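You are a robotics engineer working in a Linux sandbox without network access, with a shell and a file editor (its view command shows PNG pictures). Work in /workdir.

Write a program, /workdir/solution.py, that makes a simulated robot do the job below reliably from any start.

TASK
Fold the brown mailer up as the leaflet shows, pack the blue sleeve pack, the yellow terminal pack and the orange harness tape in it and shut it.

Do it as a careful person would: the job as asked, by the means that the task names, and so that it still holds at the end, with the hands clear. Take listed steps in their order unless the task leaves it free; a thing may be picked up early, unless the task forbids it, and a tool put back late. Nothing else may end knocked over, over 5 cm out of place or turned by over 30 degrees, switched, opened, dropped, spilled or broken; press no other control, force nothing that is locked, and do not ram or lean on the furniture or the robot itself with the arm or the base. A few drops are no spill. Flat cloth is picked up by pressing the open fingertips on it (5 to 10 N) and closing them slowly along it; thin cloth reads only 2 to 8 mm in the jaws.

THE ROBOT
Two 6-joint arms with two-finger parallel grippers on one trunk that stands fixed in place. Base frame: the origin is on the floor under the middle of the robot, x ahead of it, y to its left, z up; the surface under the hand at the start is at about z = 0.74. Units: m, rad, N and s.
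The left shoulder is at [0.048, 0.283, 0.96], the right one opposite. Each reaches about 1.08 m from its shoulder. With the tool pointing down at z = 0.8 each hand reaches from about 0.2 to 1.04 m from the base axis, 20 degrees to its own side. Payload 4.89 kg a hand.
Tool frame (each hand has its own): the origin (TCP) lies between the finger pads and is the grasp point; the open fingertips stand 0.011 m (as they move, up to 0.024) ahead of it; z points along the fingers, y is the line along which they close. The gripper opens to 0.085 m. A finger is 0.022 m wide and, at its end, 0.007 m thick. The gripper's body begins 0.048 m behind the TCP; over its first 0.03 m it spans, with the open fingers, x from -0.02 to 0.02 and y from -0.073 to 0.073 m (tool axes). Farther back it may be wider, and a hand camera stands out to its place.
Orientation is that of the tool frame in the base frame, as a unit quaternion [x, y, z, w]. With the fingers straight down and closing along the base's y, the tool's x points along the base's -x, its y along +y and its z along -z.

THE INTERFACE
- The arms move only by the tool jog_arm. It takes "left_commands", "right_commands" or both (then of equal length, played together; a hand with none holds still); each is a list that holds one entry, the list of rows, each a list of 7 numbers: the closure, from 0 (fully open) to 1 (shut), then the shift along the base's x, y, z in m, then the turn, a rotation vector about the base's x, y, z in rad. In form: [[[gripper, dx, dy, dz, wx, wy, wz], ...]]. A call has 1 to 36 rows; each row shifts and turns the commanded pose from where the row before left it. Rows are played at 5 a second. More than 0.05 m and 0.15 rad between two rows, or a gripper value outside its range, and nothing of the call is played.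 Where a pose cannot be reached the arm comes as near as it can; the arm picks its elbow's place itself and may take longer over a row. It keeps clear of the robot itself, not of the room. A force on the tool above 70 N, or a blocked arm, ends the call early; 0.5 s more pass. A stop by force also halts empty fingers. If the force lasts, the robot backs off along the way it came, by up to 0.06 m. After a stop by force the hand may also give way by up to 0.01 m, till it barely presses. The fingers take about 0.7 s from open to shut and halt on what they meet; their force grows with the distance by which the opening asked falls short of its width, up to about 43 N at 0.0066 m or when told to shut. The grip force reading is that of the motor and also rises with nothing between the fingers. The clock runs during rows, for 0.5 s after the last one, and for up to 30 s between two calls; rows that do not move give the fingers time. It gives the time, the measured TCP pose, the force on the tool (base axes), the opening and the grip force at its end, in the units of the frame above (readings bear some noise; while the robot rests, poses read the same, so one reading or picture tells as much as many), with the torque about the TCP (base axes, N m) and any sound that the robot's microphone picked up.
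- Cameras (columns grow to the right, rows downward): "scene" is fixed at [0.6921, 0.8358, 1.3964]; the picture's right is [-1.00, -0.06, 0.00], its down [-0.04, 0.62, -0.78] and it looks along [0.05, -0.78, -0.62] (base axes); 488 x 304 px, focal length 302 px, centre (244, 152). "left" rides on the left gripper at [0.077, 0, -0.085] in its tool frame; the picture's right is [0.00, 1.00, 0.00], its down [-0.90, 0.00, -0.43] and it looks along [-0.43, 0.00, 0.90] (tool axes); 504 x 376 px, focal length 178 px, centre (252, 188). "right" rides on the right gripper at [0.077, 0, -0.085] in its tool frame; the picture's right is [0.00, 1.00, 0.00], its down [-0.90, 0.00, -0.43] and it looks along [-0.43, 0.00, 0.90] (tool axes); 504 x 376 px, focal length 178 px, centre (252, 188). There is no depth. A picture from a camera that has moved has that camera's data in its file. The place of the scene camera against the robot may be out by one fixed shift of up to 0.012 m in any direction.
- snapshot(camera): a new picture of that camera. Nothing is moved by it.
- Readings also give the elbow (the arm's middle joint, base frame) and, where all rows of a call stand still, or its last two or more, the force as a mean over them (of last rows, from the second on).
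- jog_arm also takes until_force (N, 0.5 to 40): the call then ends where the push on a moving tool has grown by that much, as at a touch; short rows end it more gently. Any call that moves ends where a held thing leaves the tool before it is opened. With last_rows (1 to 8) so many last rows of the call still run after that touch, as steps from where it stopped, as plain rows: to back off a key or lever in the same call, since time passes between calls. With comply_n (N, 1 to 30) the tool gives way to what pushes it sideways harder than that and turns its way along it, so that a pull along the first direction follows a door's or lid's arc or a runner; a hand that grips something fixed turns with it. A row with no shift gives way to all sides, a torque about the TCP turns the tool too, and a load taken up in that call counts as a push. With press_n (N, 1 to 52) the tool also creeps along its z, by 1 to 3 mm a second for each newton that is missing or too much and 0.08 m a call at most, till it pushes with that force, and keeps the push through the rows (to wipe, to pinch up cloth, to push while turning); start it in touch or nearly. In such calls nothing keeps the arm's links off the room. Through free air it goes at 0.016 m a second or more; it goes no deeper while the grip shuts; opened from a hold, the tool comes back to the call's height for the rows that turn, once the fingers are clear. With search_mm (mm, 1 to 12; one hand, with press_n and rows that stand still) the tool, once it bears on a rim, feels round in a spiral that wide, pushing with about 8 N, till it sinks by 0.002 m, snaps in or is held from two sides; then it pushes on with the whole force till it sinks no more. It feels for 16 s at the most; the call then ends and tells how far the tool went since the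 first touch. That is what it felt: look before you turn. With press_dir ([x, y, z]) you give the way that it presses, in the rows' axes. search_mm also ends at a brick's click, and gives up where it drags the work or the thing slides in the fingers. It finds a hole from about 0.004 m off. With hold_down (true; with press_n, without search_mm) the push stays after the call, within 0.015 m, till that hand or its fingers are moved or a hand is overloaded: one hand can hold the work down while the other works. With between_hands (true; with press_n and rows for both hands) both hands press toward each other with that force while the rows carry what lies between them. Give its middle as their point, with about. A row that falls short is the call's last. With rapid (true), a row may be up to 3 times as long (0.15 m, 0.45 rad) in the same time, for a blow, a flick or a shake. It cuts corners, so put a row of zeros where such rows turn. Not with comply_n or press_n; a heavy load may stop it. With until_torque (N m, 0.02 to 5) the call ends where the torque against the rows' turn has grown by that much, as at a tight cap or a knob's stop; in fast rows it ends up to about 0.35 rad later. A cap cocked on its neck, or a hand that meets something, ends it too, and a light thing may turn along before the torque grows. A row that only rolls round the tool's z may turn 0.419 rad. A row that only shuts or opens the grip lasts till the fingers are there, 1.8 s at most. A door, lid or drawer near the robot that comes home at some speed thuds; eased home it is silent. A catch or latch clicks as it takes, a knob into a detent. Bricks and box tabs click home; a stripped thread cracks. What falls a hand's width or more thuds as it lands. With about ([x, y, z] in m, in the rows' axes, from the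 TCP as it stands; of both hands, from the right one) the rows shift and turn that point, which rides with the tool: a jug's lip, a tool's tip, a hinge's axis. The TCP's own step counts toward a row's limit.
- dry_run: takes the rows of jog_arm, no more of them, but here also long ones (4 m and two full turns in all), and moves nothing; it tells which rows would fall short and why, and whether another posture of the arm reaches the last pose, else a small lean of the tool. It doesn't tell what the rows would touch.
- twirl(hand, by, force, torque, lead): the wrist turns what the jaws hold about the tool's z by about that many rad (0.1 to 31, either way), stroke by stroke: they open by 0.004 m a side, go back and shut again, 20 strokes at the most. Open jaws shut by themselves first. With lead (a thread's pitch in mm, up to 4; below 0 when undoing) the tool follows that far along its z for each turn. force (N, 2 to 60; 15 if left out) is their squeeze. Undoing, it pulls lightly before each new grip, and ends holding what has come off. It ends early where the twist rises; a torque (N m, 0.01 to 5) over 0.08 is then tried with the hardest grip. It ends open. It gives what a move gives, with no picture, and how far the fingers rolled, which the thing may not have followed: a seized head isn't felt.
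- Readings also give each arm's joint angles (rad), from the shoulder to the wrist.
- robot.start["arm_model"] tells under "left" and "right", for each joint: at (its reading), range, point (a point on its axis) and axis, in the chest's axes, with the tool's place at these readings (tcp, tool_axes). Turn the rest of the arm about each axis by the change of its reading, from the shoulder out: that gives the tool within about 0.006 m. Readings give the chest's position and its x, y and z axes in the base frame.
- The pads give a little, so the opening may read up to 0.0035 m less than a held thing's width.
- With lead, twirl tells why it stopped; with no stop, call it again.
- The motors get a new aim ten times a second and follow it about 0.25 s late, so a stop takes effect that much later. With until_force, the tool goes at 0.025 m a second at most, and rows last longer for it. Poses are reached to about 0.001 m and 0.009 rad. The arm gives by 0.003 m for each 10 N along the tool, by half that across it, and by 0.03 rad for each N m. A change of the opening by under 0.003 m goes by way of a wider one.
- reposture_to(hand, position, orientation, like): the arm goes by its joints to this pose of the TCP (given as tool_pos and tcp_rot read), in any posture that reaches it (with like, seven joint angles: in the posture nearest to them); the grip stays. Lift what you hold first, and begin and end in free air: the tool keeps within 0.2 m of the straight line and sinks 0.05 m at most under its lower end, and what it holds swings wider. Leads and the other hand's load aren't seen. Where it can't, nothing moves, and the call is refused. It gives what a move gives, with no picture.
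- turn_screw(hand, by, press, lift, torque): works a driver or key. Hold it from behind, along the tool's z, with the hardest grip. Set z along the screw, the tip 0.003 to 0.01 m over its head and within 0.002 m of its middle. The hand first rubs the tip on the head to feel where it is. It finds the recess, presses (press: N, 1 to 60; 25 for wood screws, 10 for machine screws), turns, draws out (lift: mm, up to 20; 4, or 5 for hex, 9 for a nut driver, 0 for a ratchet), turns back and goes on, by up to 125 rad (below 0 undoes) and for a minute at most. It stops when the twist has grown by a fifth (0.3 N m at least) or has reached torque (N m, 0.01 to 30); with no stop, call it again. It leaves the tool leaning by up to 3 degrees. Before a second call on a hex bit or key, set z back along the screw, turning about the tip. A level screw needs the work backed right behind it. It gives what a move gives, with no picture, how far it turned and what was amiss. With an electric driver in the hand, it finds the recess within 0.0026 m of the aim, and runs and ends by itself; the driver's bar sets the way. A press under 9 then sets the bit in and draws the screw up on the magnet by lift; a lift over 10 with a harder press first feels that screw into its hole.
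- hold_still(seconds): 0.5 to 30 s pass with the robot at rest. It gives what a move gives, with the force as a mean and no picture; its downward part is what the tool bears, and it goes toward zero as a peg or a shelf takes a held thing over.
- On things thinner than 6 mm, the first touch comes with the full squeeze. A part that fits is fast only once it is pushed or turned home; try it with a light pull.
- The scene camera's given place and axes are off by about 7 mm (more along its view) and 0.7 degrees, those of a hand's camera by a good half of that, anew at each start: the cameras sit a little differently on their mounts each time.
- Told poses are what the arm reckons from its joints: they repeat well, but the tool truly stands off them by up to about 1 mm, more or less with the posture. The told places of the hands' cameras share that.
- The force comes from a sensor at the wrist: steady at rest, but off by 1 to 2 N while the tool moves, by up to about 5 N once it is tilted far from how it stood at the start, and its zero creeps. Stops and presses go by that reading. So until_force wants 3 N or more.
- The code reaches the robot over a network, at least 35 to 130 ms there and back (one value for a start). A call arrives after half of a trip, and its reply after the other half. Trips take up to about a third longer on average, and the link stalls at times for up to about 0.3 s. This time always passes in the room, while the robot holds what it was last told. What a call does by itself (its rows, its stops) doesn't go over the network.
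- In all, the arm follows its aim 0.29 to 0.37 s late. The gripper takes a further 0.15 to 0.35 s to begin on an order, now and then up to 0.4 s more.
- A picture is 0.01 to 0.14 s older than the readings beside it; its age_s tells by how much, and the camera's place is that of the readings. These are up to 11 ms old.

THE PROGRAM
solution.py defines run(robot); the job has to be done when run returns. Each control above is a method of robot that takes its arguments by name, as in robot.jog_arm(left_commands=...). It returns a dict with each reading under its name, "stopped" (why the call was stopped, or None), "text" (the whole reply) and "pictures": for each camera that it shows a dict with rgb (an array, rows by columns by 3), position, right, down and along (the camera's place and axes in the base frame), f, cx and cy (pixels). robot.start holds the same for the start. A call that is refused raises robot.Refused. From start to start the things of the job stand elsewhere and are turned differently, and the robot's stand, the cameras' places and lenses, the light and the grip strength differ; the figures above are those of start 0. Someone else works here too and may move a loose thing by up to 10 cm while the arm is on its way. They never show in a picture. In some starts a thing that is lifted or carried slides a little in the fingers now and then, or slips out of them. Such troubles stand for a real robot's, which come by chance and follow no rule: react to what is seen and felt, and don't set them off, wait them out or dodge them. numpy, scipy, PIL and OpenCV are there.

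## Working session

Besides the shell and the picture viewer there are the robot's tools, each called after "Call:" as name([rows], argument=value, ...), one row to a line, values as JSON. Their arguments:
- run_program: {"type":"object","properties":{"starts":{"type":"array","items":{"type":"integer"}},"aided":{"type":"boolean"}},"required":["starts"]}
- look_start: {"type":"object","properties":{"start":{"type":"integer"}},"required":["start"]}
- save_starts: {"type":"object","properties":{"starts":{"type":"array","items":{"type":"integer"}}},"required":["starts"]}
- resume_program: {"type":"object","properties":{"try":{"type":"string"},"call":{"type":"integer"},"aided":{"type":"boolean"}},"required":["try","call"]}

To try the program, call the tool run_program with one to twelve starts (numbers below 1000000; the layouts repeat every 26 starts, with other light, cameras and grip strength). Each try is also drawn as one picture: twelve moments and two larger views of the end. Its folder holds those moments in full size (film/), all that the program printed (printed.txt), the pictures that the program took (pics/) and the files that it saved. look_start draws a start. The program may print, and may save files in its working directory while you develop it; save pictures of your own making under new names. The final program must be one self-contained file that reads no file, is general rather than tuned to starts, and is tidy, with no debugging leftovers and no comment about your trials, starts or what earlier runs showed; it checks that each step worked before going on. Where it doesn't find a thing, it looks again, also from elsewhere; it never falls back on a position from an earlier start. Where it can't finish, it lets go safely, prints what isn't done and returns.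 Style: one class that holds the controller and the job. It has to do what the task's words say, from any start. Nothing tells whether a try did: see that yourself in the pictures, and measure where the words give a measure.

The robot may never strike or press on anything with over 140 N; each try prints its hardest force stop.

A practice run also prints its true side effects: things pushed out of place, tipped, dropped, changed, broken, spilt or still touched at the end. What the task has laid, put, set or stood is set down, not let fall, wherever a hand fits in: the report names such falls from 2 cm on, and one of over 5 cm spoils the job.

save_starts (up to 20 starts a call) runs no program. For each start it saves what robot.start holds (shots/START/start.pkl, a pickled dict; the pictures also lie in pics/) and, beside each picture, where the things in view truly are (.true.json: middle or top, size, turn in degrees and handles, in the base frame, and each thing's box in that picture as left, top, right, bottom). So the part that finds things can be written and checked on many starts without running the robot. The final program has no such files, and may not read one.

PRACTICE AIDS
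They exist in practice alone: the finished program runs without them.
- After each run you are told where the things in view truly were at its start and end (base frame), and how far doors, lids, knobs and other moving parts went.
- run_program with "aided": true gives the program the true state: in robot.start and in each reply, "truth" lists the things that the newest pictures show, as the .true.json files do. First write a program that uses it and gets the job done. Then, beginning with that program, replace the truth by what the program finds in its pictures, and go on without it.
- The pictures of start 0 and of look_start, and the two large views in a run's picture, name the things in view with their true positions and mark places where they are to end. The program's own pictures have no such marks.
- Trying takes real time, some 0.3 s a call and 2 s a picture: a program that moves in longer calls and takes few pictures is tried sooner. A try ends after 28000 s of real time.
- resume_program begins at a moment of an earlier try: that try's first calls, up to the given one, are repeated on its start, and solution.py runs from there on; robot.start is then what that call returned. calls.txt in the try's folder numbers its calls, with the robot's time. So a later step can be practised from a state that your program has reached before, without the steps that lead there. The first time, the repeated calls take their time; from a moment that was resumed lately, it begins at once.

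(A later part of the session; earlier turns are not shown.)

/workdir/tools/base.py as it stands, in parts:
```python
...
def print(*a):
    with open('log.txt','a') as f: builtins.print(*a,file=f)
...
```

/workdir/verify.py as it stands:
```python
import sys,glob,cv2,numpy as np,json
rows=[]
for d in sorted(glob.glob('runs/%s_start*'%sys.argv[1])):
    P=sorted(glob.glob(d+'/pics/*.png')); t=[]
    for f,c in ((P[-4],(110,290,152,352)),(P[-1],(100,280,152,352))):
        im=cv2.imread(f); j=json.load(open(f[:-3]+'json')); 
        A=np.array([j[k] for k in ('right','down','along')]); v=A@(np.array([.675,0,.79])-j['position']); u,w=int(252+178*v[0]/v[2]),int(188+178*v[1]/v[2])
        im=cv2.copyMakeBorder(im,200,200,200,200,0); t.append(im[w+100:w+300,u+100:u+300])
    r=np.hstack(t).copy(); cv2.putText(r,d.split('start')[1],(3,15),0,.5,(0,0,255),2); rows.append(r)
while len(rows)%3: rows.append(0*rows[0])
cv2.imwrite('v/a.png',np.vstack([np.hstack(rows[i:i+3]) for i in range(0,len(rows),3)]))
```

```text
truly, at the start (base frame, m): brown mailer middle [0.723, 0.027, 0.741], turned -68.0 degrees; blue sleeve pack middle [0.99, 0.336, 0.748], turned -35.0 degrees; brown mailer inside top [0.726, 0.028, 0.743], turned -68.0 degrees; yellow terminal pack middle [0.902, -0.186, 0.748], turned 57.0 degrees; orange harness tape middle [0.696, -0.337, 0.748], turned 41.0 degrees; brown mailer right front ear middle [0.684, -0.11, 0.741], turned to -0.0 degrees (shut 90.0, open 0.0); brown mailer right inner wall middle [0.798, -0.165, 0.741], turned to -0.0 degrees (shut 90.0, open 0.0); brown mailer right wall top middle [0.784, -0.13, 0.741], turned to -0.0 degrees (shut 90.0, open 0.0); brown mailer right outer wall middle [0.77, -0.093, 0.741], turned to -0.0 degrees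 (shut 90.0, open 0.0); brown mailer front wall middle [0.642, -0.005, 0.741], turned to -0.0 degrees (shut 90.0, open 0.0); brown mailer left inner wall middle [0.647, 0.218, 0.741], turned to -0.0 degrees (shut 90.0, open 0.0); brown mailer left wall top middle [0.661, 0.183, 0.741], turned to -0.0 degrees (shut 90.0, open 0.0); brown mailer left outer wall middle [0.675, 0.147, 0.741], turned to -0.0 degrees (shut 90.0, open 0.0); brown mailer left front ear middle [0.602, 0.1, 0.741], turned to -0.0 degrees (shut 90.0, open 0.0); brown mailer right back ear middle [0.843, -0.047, 0.741], turned to 0.0 degrees (shut 90.0, open 0.0); brown mailer left back ear middle [0.761, 0.163, 0.741], turned to 0.0 degrees (shut 90.0, open 0.0)
truly, at the end (base frame, m): brown mailer left wall top middle [0.685, 0.09, 0.812], turned to 92.5 degrees (shut 90.0, open 0.0); brown mailer right wall top middle [0.69, -0.09, 0.813], turned to 87.6 degrees (shut 90.0, open 0.0); brown mailer left outer wall middle [0.685, 0.094, 0.777], turned to 89.6 degrees (shut 90.0, open 0.0); brown mailer right outer wall middle [0.69, -0.093, 0.777], turned to 89.6 degrees (shut 90.0, open 0.0); brown mailer right inner wall middle [0.69, -0.086, 0.778], turned to 91.8 degrees (shut 90.0, open 0.0); brown mailer right lid wing middle [0.692, -0.082, 0.784], turned to 89.2 degrees (shut 90.0, open 0.0); brown mailer lid middle [0.688, 0.0, 0.81], turned to 91.5 degrees (shut 90.0, open 0.0); brown mailer front wall middle [0.635, -0.001, 0.777], turned to 89.3 degrees (shut 90.0, open 0.0); brown mailer back wall middle [0.738, 0.002, 0.777], turned to 91.0 degrees (shut 90.0, open 0.0)
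truly, parts that move: brown mailer right front ear turns from 90 (shut) to 0 (open) degrees: -0 at the start, -21.1 to 171.2 on the way, 89.5 at the end; brown mailer right inner wall turns from 90 (shut) to 0 (open) degrees: -0 at the start, -0 to 110.2 on the way, 91.8 at the end; brown mailer right wall top turns from 90 (shut) to 0 (open) degrees: -0 at the start, -0 to 94.3 on the way, 87.6 at the end; brown mailer right outer wall turns from 90 (shut) to 0 (open) degrees: -0 at the start, -0.2 to 90.4 on the way, 89.6 at the end; brown mailer front wall turns from 90 (shut) to 0 (open) degrees: -0 at the start, -1.2 to 144.4 on the way, 89.3 at the end; brown mailer left inner wall turns from 90 (shut) to 0 (open) degrees: -0 at the start, -0.1 to 110.3 on the way, 86.9 at the end; brown mailer left wall top turns from 90 (shut) to 0 (open) degrees: -0 at the start, -0 to 97.2 on the way, 92.5 at the end; brown mailer left outer wall turns from 90 (shut) to 0 (open) degrees: -0 at the start, -0 to 90.4 on the way, 89.6 at the end
The mailer is folded, packed and shut.

start 119: the program ran to its end; ended at 768 s after 327 calls; force stops 0; side effects: none; picture: runs/046_start119/film.png
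truly, at the start (base frame, m): brown mailer middle [0.867, -0.007, 0.741], turned 61.0 degrees; blue sleeve pack middle [0.79, 0.284, 0.748], turned 91.0 degrees; brown mailer inside top [0.863, -0.006, 0.743], turned 61.0 degrees; yellow terminal pack middle [0.739, -0.364, 0.748], turned 156.0 degrees; orange harness tape middle [0.687, -0.477, 0.748], turned 146.0 degrees; brown mailer left inner wall middle [0.766, -0.187, 0.741], turned to -0.0 degrees (shut 90.0, open 0.0); brown mailer left wall top middle [0.785, -0.154, 0.741], turned to -0.0 degrees (shut 90.0, open 0.0); brown mailer tuck flap middle [0.645, 0.116, 0.741], turned to -0.0 degrees (shut 90.0, open 0.0); brown mailer left outer wall middle [0.804, -0.12, 0.741], turned to -0.0 degrees (shut 90.0, open 0.0); brown mailer left back ear middle [0.737, -0.064, 0.741], turned to 0.0 degrees (shut 90.0, open 0.0); brown mailer left lid wing middle [0.664, -0.018, 0.741], turned to 0.0 degrees (shut 90.0, open 0.0); brown mailer lid middle [0.716, 0.077, 0.741], turned to -0.0 degrees (shut 90.0, open 0.0); brown mailer right lid wing middle [0.77, 0.171, 0.741], turned to 0.0 degrees (shut 90.0, open 0.0); brown mailer left front ear middle [0.886, -0.148, 0.741], turned to -0.0 degrees (shut 90.0, open 0.0); brown mailer back wall middle [0.791, 0.035, 0.741], turned to -0.0 degrees (shut 90.0, open 0.0)
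truly, at the end (base frame, m): brown mailer left wall top middle [0.687, 0.091, 0.813], turned to 89.4 degrees (shut 90.0, open 0.0); brown mailer right wall top middle [0.684, -0.089, 0.813], turned to 88.2 degrees (shut 90.0, open 0.0); brown mailer left outer wall middle [0.687, 0.095, 0.777], turned to 89.6 degrees (shut 90.0, open 0.0); brown mailer right outer wall middle [0.684, -0.092, 0.777], turned to 89.6 degrees (shut 90.0, open 0.0); brown mailer right inner wall middle [0.684, -0.085, 0.778], turned to 91.2 degrees (shut 90.0, open 0.0); brown mailer right lid wing middle [0.686, -0.081, 0.784], turned to 89.2 degrees (shut 90.0, open 0.0); brown mailer lid middle [0.685, 0.001, 0.81], turned to 91.4 degrees (shut 90.0, open 0.0); brown mailer front wall middle [0.633, 0.002, 0.777], turned to 88.8 degrees (shut 90.0, open 0.0); brown mailer back wall middle [0.736, 0.0, 0.777], turned to 91.1 degrees (shut 90.0, open 0.0)
truly, parts that move: brown mailer left inner wall turns from 90 (shut) to 0 (open) degrees: -0 at the start, -0 to 110.1 on the way, 90 at the end; brown mailer left wall top turns from 90 (shut) to 0 (open) degrees: -0 at the start, -0 to 98 on the way, 89.4 at the end; brown mailer tuck flap turns from 90 (shut) to 0 (open) degrees: -0 at the start, -1.5 to 118.5 on the way, 88.2 at the end; brown mailer left outer wall turns from 90 (shut) to 0 (open) degrees: -0 at the start, -0 to 90.4 on the way, 89.6 at the end; brown mailer left back ear turns from 90 (shut) to 0 (open) degrees: 0 at the start, -21.7 to 163.4 on the way, 89.5 at the end; brown mailer left lid wing turns from 90 (shut) to 0 (open) degrees: 0 at the start, 0 to 162.8 on the way, 89.2 at the end; brown mailer lid turns from 90 (shut) to 0 (open) degrees: -0 at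 the start, -3.2 to 91.6 on the way, 91.4 at the end; brown mailer right lid wing turns from 90 (shut) to 0 (open) degrees: 0 at the start, -0.8 to 164.3 on the way, 89.2 at the end
The mailer is folded, packed and shut.

start 120: the program ran to its end; ended at 746 s after 319 calls; force stops 0; side effects: none; picture: runs/046_start120/film.png
truly, at the start (base frame, m): brown mailer middle [0.858, -0.061, 0.741], turned 120.0 degrees; blue sleeve pack middle [0.936, 0.318, 0.748], turned -115.0 degrees; brown mailer inside top [0.854, -0.063, 0.743], turned 120.0 degrees; yellow terminal pack middle [0.837, -0.354, 0.748], turned 96.0 degrees; orange harness tape middle [0.751, -0.36, 0.748], turned -144.0 degrees; brown mailer tuck flap middle [0.637, -0.187, 0.741], turned to -0.0 degrees (shut 90.0, open 0.0); brown mailer left lid wing middle [0.762, -0.24, 0.741], turned to 0.0 degrees (shut 90.0, open 0.0); brown mailer lid middle [0.708, -0.147, 0.741], turned to -0.0 degrees (shut 90.0, open 0.0); brown mailer right inner wall middle [0.756, 0.118, 0.741], turned to -0.0 degrees (shut 90.0, open 0.0); brown mailer right wall top middle [0.775, 0.085, 0.741], turned to -0.0 degrees (shut 90.0, open 0.0); brown mailer right back ear middle [0.728, -0.006, 0.741], turned to 0.0 degrees (shut 90.0, open 0.0); brown mailer right lid wing middle [0.655, -0.052, 0.741], turned to 0.0 degrees (shut 90.0, open 0.0); brown mailer right outer wall middle [0.794, 0.051, 0.741], turned to -0.0 degrees (shut 90.0, open 0.0); brown mailer left back ear middle [0.839, -0.201, 0.741], turned to 0.0 degrees (shut 90.0, open 0.0); brown mailer back wall middle [0.782, -0.104, 0.741], turned to -0.0 degrees (shut 90.0, open 0.0); brown mailer right front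 ear middle [0.876, 0.079, 0.741], turned to -0.0 degrees (shut 90.0, open 0.0)
truly, at the end (base frame, m): brown mailer middle [0.69, 0.001, 0.741], turned -90.0 degrees; brown mailer left wall top middle [0.69, 0.091, 0.813], turned to 88.1 degrees (shut 90.0, open 0.0); brown mailer right wall top middle [0.689, -0.089, 0.812], turned to 93.4 degrees (shut 90.0, open 0.0); brown mailer left outer wall middle [0.69, 0.094, 0.777], turned to 89.6 degrees (shut 90.0, open 0.0); brown mailer right outer wall middle [0.689, -0.093, 0.777], turned to 89.6 degrees (shut 90.0, open 0.0); brown mailer right inner wall middle [0.689, -0.086, 0.777], turned to 86.0 degrees (shut 90.0, open 0.0); brown mailer right lid wing middle [0.691, -0.082, 0.784], turned to 89.2 degrees (shut 90.0, open 0.0); brown mailer lid middle [0.69, 0.001, 0.81], turned to 91.4 degrees (shut 90.0, open 0.0); brown mailer front wall middle [0.637, 0.001, 0.777], turned to 88.6 degrees (shut 90.0, open 0.0); brown mailer back wall middle [0.74, 0.0, 0.777], turned to 91.1 degrees (shut 90.0, open 0.0)
truly, parts that move: brown mailer tuck flap turns from 90 (shut) to 0 (open) degrees: -0 at the start, -2.2 to 115.3 on the way, 88.2 at the end; brown mailer left lid wing turns from 90 (shut) to 0 (open) degrees: 0 at the start, 0 to 164.7 on the way, 89.2 at the end; brown mailer lid turns from 90 (shut) to 0 (open) degrees: -0 at the start, -3.1 to 91.6 on the way, 91.4 at the end; brown mailer right inner wall turns from 90 (shut) to 0 (open) degrees: -0 at the start, -0 to 109 on the way, 86 at the end; brown mailer right wall top turns from 90 (shut) to 0 (open) degrees: -0 at the start, -0 to 98.7 on the way, 93.4 at the end; brown mailer right back ear turns from 90 (shut) to 0 (open)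 degrees: 0 at the start, -19.5 to 161.7 on the way, 89.5 at the end; brown mailer right lid wing turns from 90 (shut) to 0 (open) degrees: 0 at the start, -0.7 to 164.3 on the way, 89.2 at the end; brown mailer right outer wall turns from 90 (shut) to 0 (open) degrees: -0 at the start, -0.2 to 90.4 on the way, 89.6 at the end
The mailer is folded, packed and shut.

start 121: the program ran to its end; ended at 724 s after 314 calls; force stops 0; side effects: none; picture: runs/046_start121/film.png
truly, at the start (base frame, m): brown mailer middle [0.696, -0.021, 0.741], turned -89.0 degrees; blue sleeve pack middle [0.676, 0.415, 0.748], turned 129.0 degrees; brown mailer inside top [0.7, -0.02, 0.743], turned -89.0 degrees; yellow terminal pack middle [0.832, -0.243, 0.748], turned 36.0 degrees; orange harness tape middle [0.677, -0.351, 0.748], turned 63.0 degrees; brown mailer left front ear middle [0.608, 0.09, 0.741], turned to -0.0 degrees (shut 90.0, open 0.0); brown mailer right inner wall middle [0.7, -0.226, 0.741], turned to -0.0 degrees (shut 90.0, open 0.0); brown mailer left inner wall middle [0.692, 0.185, 0.741], turned to -0.0 degrees (shut 90.0, open 0.0); brown mailer left wall top middle [0.693, 0.147, 0.741], turned to -0.0 degrees (shut 90.0, open 0.0); brown mailer left outer wall middle [0.693, 0.108, 0.741], turned to -0.0 degrees (shut 90.0, open 0.0); brown mailer right wall top middle [0.699, -0.188, 0.741], turned to -0.0 degrees (shut 90.0, open 0.0); brown mailer front wall middle [0.609, -0.022, 0.741], turned to 0.0 degrees (shut 90.0, open 0.0); brown mailer right outer wall middle [0.698, -0.149, 0.741], turned to -0.0 degrees (shut 90.0, open 0.0); brown mailer right front ear middle [0.613, -0.135, 0.741], turned to -0.0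 degrees (shut 90.0, open 0.0); brown mailer left back ear middle [0.779, 0.094, 0.741], turned to 0.0 degrees (shut 90.0, open 0.0); brown mailer right back ear middle [0.784, -0.132, 0.741], turned to 0.0 degrees (shut 90.0, open 0.0)
truly, at the end (base frame, m): brown mailer right wall top middle [0.663, -0.09, 0.812], turned to 92.8 degrees (shut 90.0, open 0.0); brown mailer left wall top middle [0.664, 0.09, 0.813], turned to 85.4 degrees (shut 90.0, open 0.0); brown mailer right outer wall middle [0.663, -0.094, 0.777], turned to 89.6 degrees (shut 90.0, open 0.0); brown mailer right front ear middle [0.633, -0.09, 0.776], turned to 89.5 degrees (shut 90.0, open 0.0); brown mailer left outer wall middle [0.664, 0.093, 0.777], turned to 89.6 degrees (shut 90.0, open 0.0); brown mailer right inner wall middle [0.663, -0.087, 0.778], turned to 86.6 degrees (shut 90.0, open 0.0); brown mailer right lid wing middle [0.665, -0.083, 0.784], turned to 89.2 degrees (shut 90.0, open 0.0); brown mailer lid middle [0.664, 0.0, 0.81], turned to 91.4 degrees (shut 90.0, open 0.0); brown mailer front wall middle [0.611, 0.0, 0.777], turned to 88.2 degrees (shut 90.0, open 0.0)
truly, parts that move: brown mailer left front ear turns from 90 (shut) to 0 (open) degrees: -0 at the start, -20.6 to 172 on the way, 89.5 at the end; brown mailer right inner wall turns from 90 (shut) to 0 (open) degrees: -0 at the start, -0 to 109.4 on the way, 86.6 at the end; brown mailer left inner wall turns from 90 (shut) to 0 (open) degrees: -0 at the start, -0 to 109.9 on the way, 94 at the end; brown mailer left wall top turns from 90 (shut) to 0 (open) degrees: -0 at the start, -0 to 91.3 on the way, 85.4 at the end; brown mailer left outer wall turns from 90 (shut) to 0 (open) degrees: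 -0 at the start, -0 to 90.4 on the way, 89.6 at the end; brown mailer right wall top turns from 90 (shut) to 0 (open) degrees: -0 at the start, -0 to 98.7 on the way, 92.8 at the end; brown mailer front wall turns from 90 (shut) to 0 (open) degrees: 0 at the start, -1.1 to 144.2 on the way, 88.2 at the end; brown mailer right outer wall turns from 90 (shut) to 0 (open) degrees: -0 at the start, -0.9 to 90.4 on the way, 89.6 at the end
The mailer is folded, packed and shut.

start 122: the program ran to its end; ended at 717 s after 306 calls; force stops 0; side effects: none; picture: runs/046_start122/film.png
truly, at the start (base frame, m): brown mailer middle [0.73, -0.014, 0.741], turned -90.0 degrees; blue sleeve pack middle [0.973, 0.308, 0.748], turned 7.0 degrees; brown mailer inside top [0.734, -0.014, 0.743], turned -90.0 degrees; yellow terminal pack middle [0.853, -0.217, 0.748], turned 128.0 degrees; orange harness tape middle [0.625, -0.249, 0.748], turned -116.0 degrees; brown mailer left inner wall middle [0.731, 0.192, 0.741], turned to -0.0 degrees (shut 90.0, open 0.0); brown mailer left wall top middle [0.731, 0.154, 0.741], turned to -0.0 degrees (shut 90.0, open 0.0); brown mailer left front ear middle [0.645, 0.1, 0.741], turned to -0.0 degrees (shut 90.0, open 0.0); brown mailer left outer wall middle [0.731, 0.115, 0.741], turned to -0.0 degrees (shut 90.0, open 0.0); brown mailer right inner wall middle [0.728, -0.219, 0.741], turned to -0.0 degrees (shut 90.0, open 0.0); brown mailer right wall top middle [0.729, -0.181, 0.741], turned to -0.0 degrees (shut 90.0, open 0.0); brown mailer right front ear middle [0.643, -0.126, 0.741], turned to -0.0 degrees (shut 90.0, open 0.0); brown mailer right outer wall middle [0.729, -0.143, 0.741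], turned to -0.0 degrees (shut 90.0, open 0.0); brown mailer left back ear middle [0.816, 0.099, 0.741], turned to 0.0 degrees (shut 90.0, open 0.0); brown mailer right back ear middle [0.814, -0.127, 0.741], turned to 0.0 degrees (shut 90.0, open 0.0); brown mailer front wall middle [0.643, -0.013, 0.741], turned to 0.0 degrees (shut 90.0, open 0.0)
truly, at the end (base frame, m): brown mailer middle [0.663, 0.002, 0.741], turned -91.0 degrees; brown mailer left wall top middle [0.664, 0.092, 0.812], turned to 90.5 degrees (shut 90.0, open 0.0); brown mailer right wall top middle [0.662, -0.088, 0.812], turned to 90.5 degrees (shut 90.0, open 0.0); brown mailer left outer wall middle [0.664, 0.095, 0.777], turned to 89.6 degrees (shut 90.0, open 0.0); brown mailer right outer wall middle [0.662, -0.092, 0.777], turned to 89.6 degrees (shut 90.0, open 0.0); brown mailer right inner wall middle [0.662, -0.085, 0.778], turned to 88.9 degrees (shut 90.0, open 0.0); brown mailer right lid wing middle [0.665, -0.08, 0.784], turned to 89.5 degrees (shut 90.0, open 0.0); brown mailer lid middle [0.663, 0.002, 0.81], turned to 91.4 degrees (shut 90.0, open 0.0); brown mailer tuck flap middle [0.614, 0.002, 0.776], turned to 88.2 degrees (shut 90.0, open 0.0); brown mailer front wall middle [0.611, 0.002, 0.777], turned to 88.6 degrees (shut 90.0, open 0.0); brown mailer back wall middle [0.714, 0.001, 0.777], turned to 91.1 degrees (shut 90.0, open 0.0)
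truly, parts that move: brown mailer left inner wall turns from 90 (shut) to 0 (open) degrees: -0 at the start, -0 to 111 on the way, 88.9 at the end; brown mailer left wall top turns from 90 (shut) to 0 (open) degrees: -0 at the start, -0 to 96.4 on the way, 90.5 at the end; brown mailer left front ear turns from 90 (shut) to 0 (open) degrees: -0 at the start, -19.4 to 172 on the way, 89.5 at the end; brown mailer left outer wall turns from 90 (shut) to 0 (open) degrees: -0 at the start, -0 to 90.4 on the way, 89.6 at the end; brown mailer right inner wall turns from 90 (shut) to 0 (open) degrees: -0 at the start, -0 to 100.8 on the way, 88.9 at the end; brown mailer right wall top turns from 90 (shut) to 0 (open) degrees: -0 at the start, -0 to 98.4 on the way, 90.5 at the end; brown mailer right front ear turns from 90 (shut) to 0 (open) degrees: -0 at the start, -19.4 to 172 on the way, 89.5 at the end; brown mailer right outer wall turns from 90 (shut) to 0 (open) degrees: -0 at the start, -0.2 to 90.4 on the way, 89.6 at the end
The mailer is folded, packed and shut.

start 124: the program ran to its end; ended at 779 s after 328 calls; force stops 0; side effects: none; picture: runs/046_start124/film.png
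truly, at the start (base frame, m): brown mailer middle [0.817, -0.171, 0.741], turned 124.0 degrees; blue sleeve pack middle [0.832, 0.104, 0.748], turned 170.0 degrees; brown mailer inside top [0.814, -0.173, 0.743], turned 124.0 degrees; yellow terminal pack middle [0.791, -0.446, 0.748], turned 172.0 degrees; orange harness tape middle [0.743, -0.576, 0.748], turned 60.0 degrees; brown mailer right inner wall middle [0.703, 0.001, 0.741], turned to 0.0 degrees (shut 90.0, open 0.0); brown mailer right wall top middle [0.724, -0.031, 0.741], turned to 0.0 degrees (shut 90.0, open 0.0); brown mailer right back ear middle [0.683, -0.124, 0.741], turned to 0.0 degrees (shut 90.0, open 0.0); brown mailer right lid wing middle [0.614, -0.176, 0.741], turned to -0.0 degrees (shut 90.0, open 0.0); brown mailer tuck flap middle [0.605, -0.311, 0.741], turned to -0.0 degrees (shut 90.0, open 0.0); brown mailer right outer wall middle [0.746, -0.063, 0.741], turned to -0.0 degrees (shut 90.0, open 0.0); brown mailer lid middle [0.673, -0.266, 0.741], turned to -0.0 degrees (shut 90.0, open 0.0); brown mailer right front ear middle [0.826, -0.03, 0.741], turned to -0.0 degrees (shut 90.0, open 0.0); brown mailer left lid wing middle [0.734, -0.356, 0.741], turned to 0.0 degrees (shut 90.0, open 0.0); brown mailer back wall middle [0.744, -0.219, 0.741], turned to -0.0 degrees (shut 90.0, open 0.0); brown mailer left back ear middle [0.808, -0.312, 0.741], turned to 0.0 degrees (shut 90.0, open 0.0)
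truly, at the end (base frame, m): brown mailer right wall top middle [0.736, -0.09, 0.813], turned to 90.2 degrees (shut 90.0, open 0.0); brown mailer left wall top middle [0.738, 0.09, 0.813], turned to 89.4 degrees (shut 90.0, open 0.0); brown mailer right outer wall middle [0.736, -0.094, 0.777], turned to 89.6 degrees (shut 90.0, open 0.0); brown mailer right inner wall middle [0.736, -0.087, 0.778], turned to 89.3 degrees (shut 90.0, open 0.0); brown mailer left outer wall middle [0.738, 0.093, 0.777], turned to 89.6 degrees (shut 90.0, open 0.0); brown mailer right lid wing middle [0.738, -0.083, 0.784], turned to 89.2 degrees (shut 90.0, open 0.0); brown mailer lid middle [0.737, 0.0, 0.81], turned to 91.5 degrees (shut 90.0, open 0.0); brown mailer front wall middle [0.685, 0.0, 0.777], turned to 89.3 degrees (shut 90.0, open 0.0); brown mailer back wall middle [0.788, -0.001, 0.777], turned to 91.1 degrees (shut 90.0, open 0.0)
truly, parts that move: brown mailer right inner wall turns from 90 (shut) to 0 (open) degrees: 0 at the start, 0 to 109.1 on the way, 89.3 at the end; brown mailer right wall top turns from 90 (shut) to 0 (open) degrees: 0 at the start, 0 to 92.3 on the way, 90.2 at the end; brown mailer right back ear turns from 90 (shut) to 0 (open) degrees: 0 at the start, -19.1 to 162.9 on the way, 89.5 at the end; brown mailer right lid wing turns from 90 (shut) to 0 (open) degrees: -0 at the start, -1.2 to 163.4 on the way, 89.2 at the end; brown mailer tuck flap turns from 90 (shut) to 0 (open) degrees: -0 at the start, -1.3 to 115.7 on the way, 88.2 at the end; brown mailer right outer wall turns from 90 (shut) to 0 (open) degrees: -0 at the start, -0.1 to 90.4 on the way, 89.6 at the end; brown mailer lid turns from 90 (shut) to 0 (open) degrees: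 -0 at the start, -3.6 to 91.6 on the way, 91.5 at the end; brown mailer right front ear turns from 90 (shut) to 0 (open) degrees: -0 at the start, -22.7 to 172 on the way, 89.5 at the end
The mailer is folded, packed and shut.
```

```bash
cd /workdir && python3 verify.py 046 && for d in runs/046_start*; do echo -n "${d#*start}: "; ls $d/pics/*.png | sed -E 's/.*_(l|r|s)[a-z]*\.png/\1/' | tr -d '\n'; echo; done; cmp solution.py final_v2.py && echo same
```

```text
112: lrslrlrlrrlrlrlrllrllrrlrrrlrrlrlrllrll
113: lrslrlrlrllrlrlrlrlrlrlrllrllrrlrrlrlrllrll
114: lrslrlrlrrrlrlrlrllrllrrlrrlrlrllrll
115: lrslrlrlrrllrlrlrllrllrrlrrlrlrllrll
116: lrslrlrlrrlrlrlrllrllrrlrrlrlrllrll
117: lrslrlrlrrrllrlrlrllrllrrlrrlrlrllrll
118: lrslrlrlrrrlrlrlrllrllrrlrrlrlrllrll
119: lrslrlrlrrllrlrlrlrlrlrlrllrllrrlrrlrlrllrll
120: lrslrlrlrrrlrlrlrlrlrlrlrllrllrrlrrlrlrllrll
121: lrslrlrlrrrlrlrlrllrllrrlrrrrlrlrllrll
122: lrslrlrlrrrlrlrlrllrllrrlrrlrlrllrll
124: lrslrlrlrllrlrlrlrlrlrlrlrlrllrllrrlrrlrlrllrll
same
```

View /workdir/v/a.png

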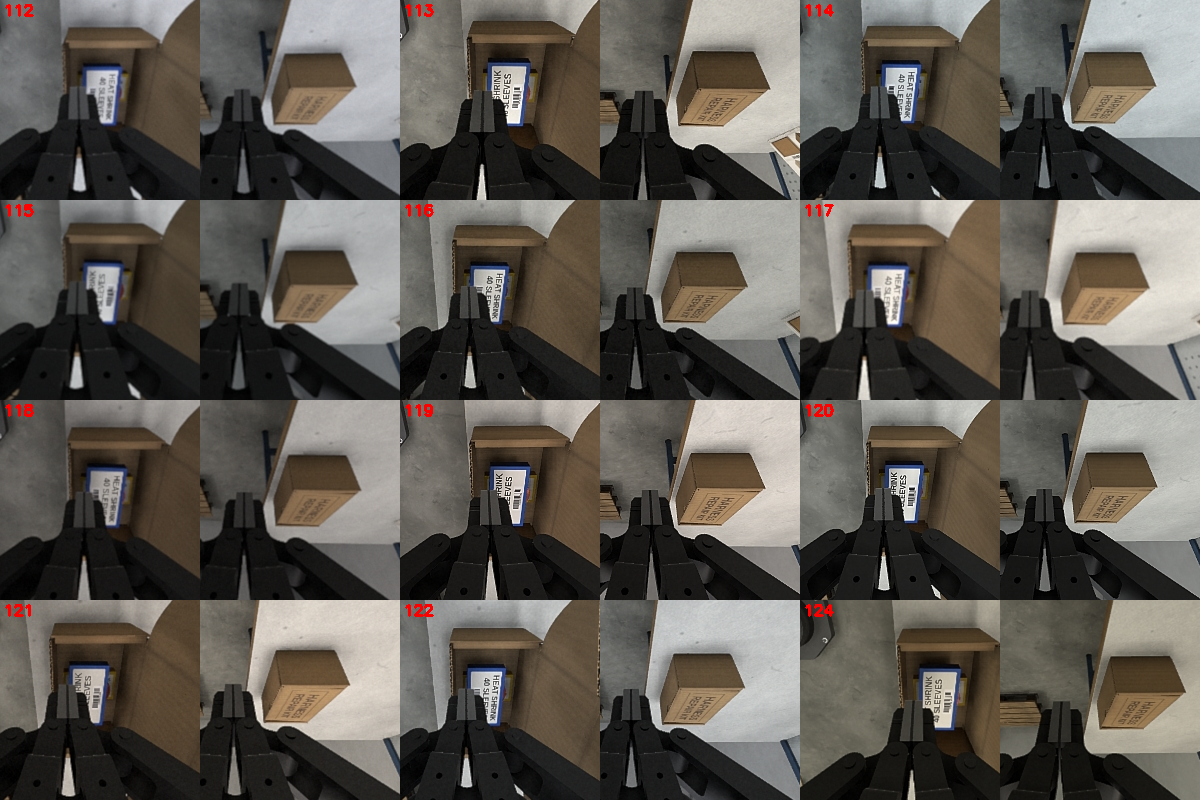

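```bash
cd /workdir && python3 - <<'P'
import glob,cv2,json,numpy as np
t=[]
for d in sorted(glob.glob('runs/046_start*')):
    f=sorted(glob.glob(d+'/pics/*.png'))[-8]; im=cv2.imread(f); j=json.load(open(f[:-3]+'json'))
    A=np.array([j[k] for k in ('right','down','along')]); v=A@(np.array([.69,0,.77])-j['position']); u,w=int(252+178*v[0]/v[2]),int(188+178*v[1]/v[2])
    im=cv2.copyMakeBorder(im,200,200,200,200,0)[w+120:w+280,u+100:u+300].copy(); cv2.putText(im,d[-3:],(3,15),0,.5,(0,0,255),2); t.append(im)
rows=[np.hstack(t[:6]),np.hstack(t[6:])]
for s,idx in ((112,(-17,-15,-14,-13)),(117,(9,10,11,12)),(121,(-13,-12,-11,-10))):
    P=sorted(glob.glob('runs/046_start%d/pics/*.png'%s)); r=[]
    for i in idx:
        im=cv2.resize(cv2.imread(P[i]),(300,224)); cv2.putText(im,'%d %s'%(s,P[i].split('/')[-1][:-4]),(3,15),0,.5,(0,0,255),2); r.append(im)
        print(s,P[i].split('/')[-1],np.round(json.load(open(P[i][:-3]+'json'))['position'],3))
    rows.append(np.hstack(r))
cv2.imwrite('v/a.png',np.vstack(rows))
for d in sorted(glob.glob('runs/046_start*')):
    L=[l.split() for l in open(d+'/calls.txt')]; S=[int(l[0]) for l in L if l[3]=='snapshot']
    print(d[-3:],' '.join(str(x) for x in np.diff(S)[5:]))
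P
```

```text
112 196_right.png [ 0.787 -0.26   0.889]
112 217_right.png [ 0.65  -0.02   0.999]
112 221_right.png [ 0.731 -0.369  0.89 ]
112 232_right.png [ 0.651 -0.021  0.998]
117 019_right.png [ 0.779 -0.387  0.89 ]
117 036_right.png [ 0.542 -0.391  0.89 ]
117 052_left.png [0.821 0.319 0.893]
117 069_left.png [0.604 0.22  1.168]
121 234_right.png [ 0.626 -0.019  0.999]
121 239_right.png [ 0.68  -0.386  0.89 ]
121 246_right.png [ 0.678 -0.386  0.89 ]
121 249_right.png [ 0.731 -0.414  0.89 ]
112 4 13 1 3 1 8 1 11 16 24 12 7 25 21 8 11 4 10 4 1 3 8 10 4 8 11 4 17 13 29
113 4 13 1 3 1 9 1 3 1 8 1 3 1 8 1 11 16 24 12 7 25 21 8 11 4 8 10 4 8 11 4 17 13 29
114 4 14 13 1 3 1 8 1 11 16 24 12 7 27 21 8 11 4 8 10 4 8 11 4 17 13 29
115 4 14 13 1 3 1 8 1 11 16 24 12 7 25 21 8 11 4 8 10 4 8 10 4 17 13 31
116 4 13 1 3 1 8 1 11 16 24 12 7 25 21 8 11 4 8 10 4 8 11 4 17 13 29
117 4 13 13 13 1 3 1 8 1 11 16 24 12 7 25 21 8 11 4 8 10 4 8 11 4 17 13 29
118 4 13 13 1 3 1 8 1 11 16 24 12 7 27 21 8 10 4 8 10 4 8 11 4 17 13 31
119 4 13 10 1 3 1 8 1 3 1 8 1 3 1 8 1 11 16 24 12 7 27 21 8 11 4 8 10 4 8 11 4 17 13 31
120 4 3 13 1 3 1 8 1 3 1 8 1 3 1 8 1 11 16 24 12 7 27 21 8 11 4 8 10 4 8 11 4 17 14 29
121 4 14 13 1 3 1 8 1 11 16 24 12 7 25 23 8 11 4 7 3 8 10 4 8 11 4 17 13 30
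122 4 14 13 1 3 1 8 1 11 16 24 12 7 25 23 8 11 4 8 10 4 8 11 4 17 13 32
124 4 14 1 3 1 9 1 3 1 8 1 3 1 8 1 3 1 8 1 11 16 24 12 7 25 21 8 11 4 8 10 4 8 11 4 17 13 29
```

View /workdir/v/a.png

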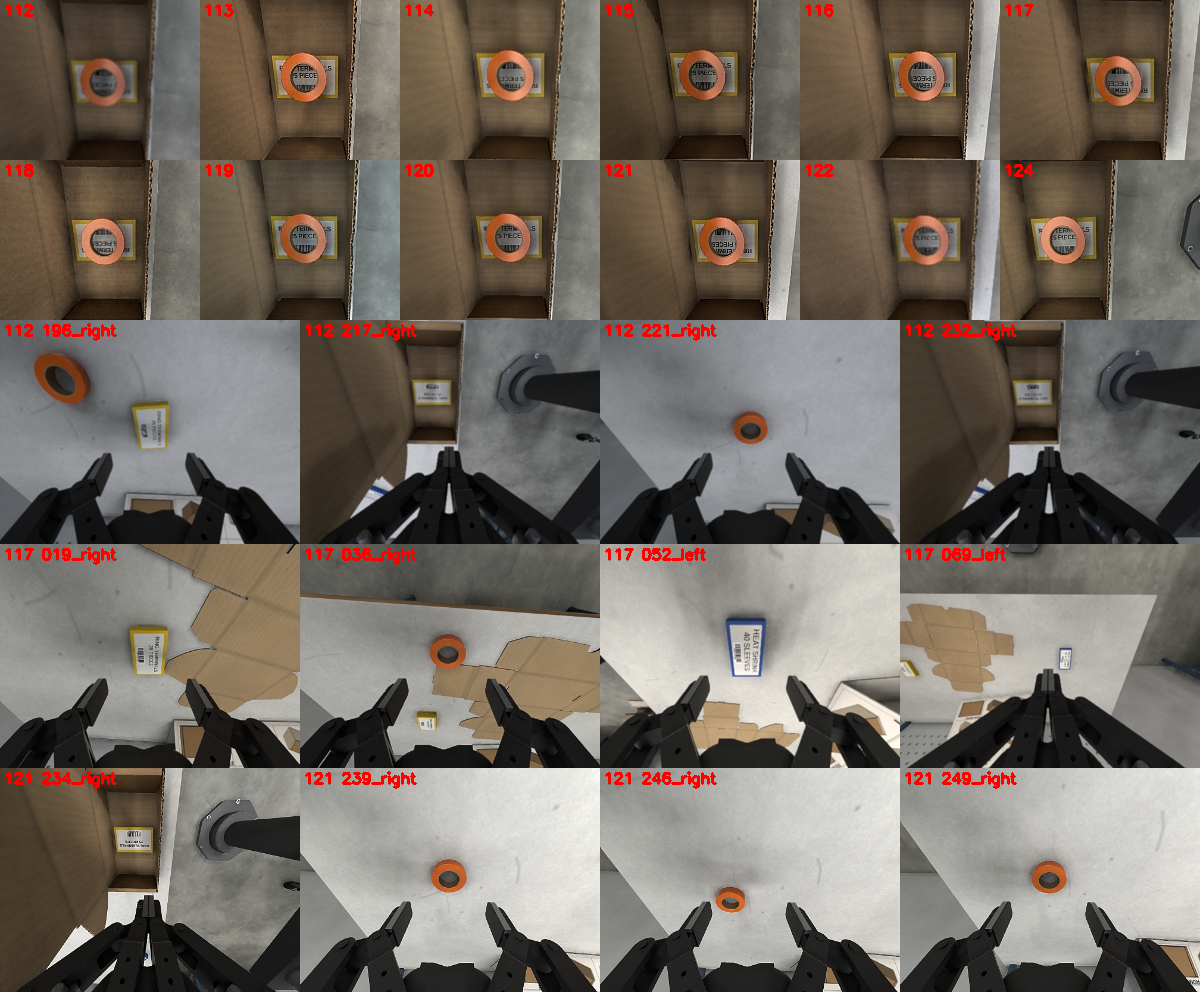

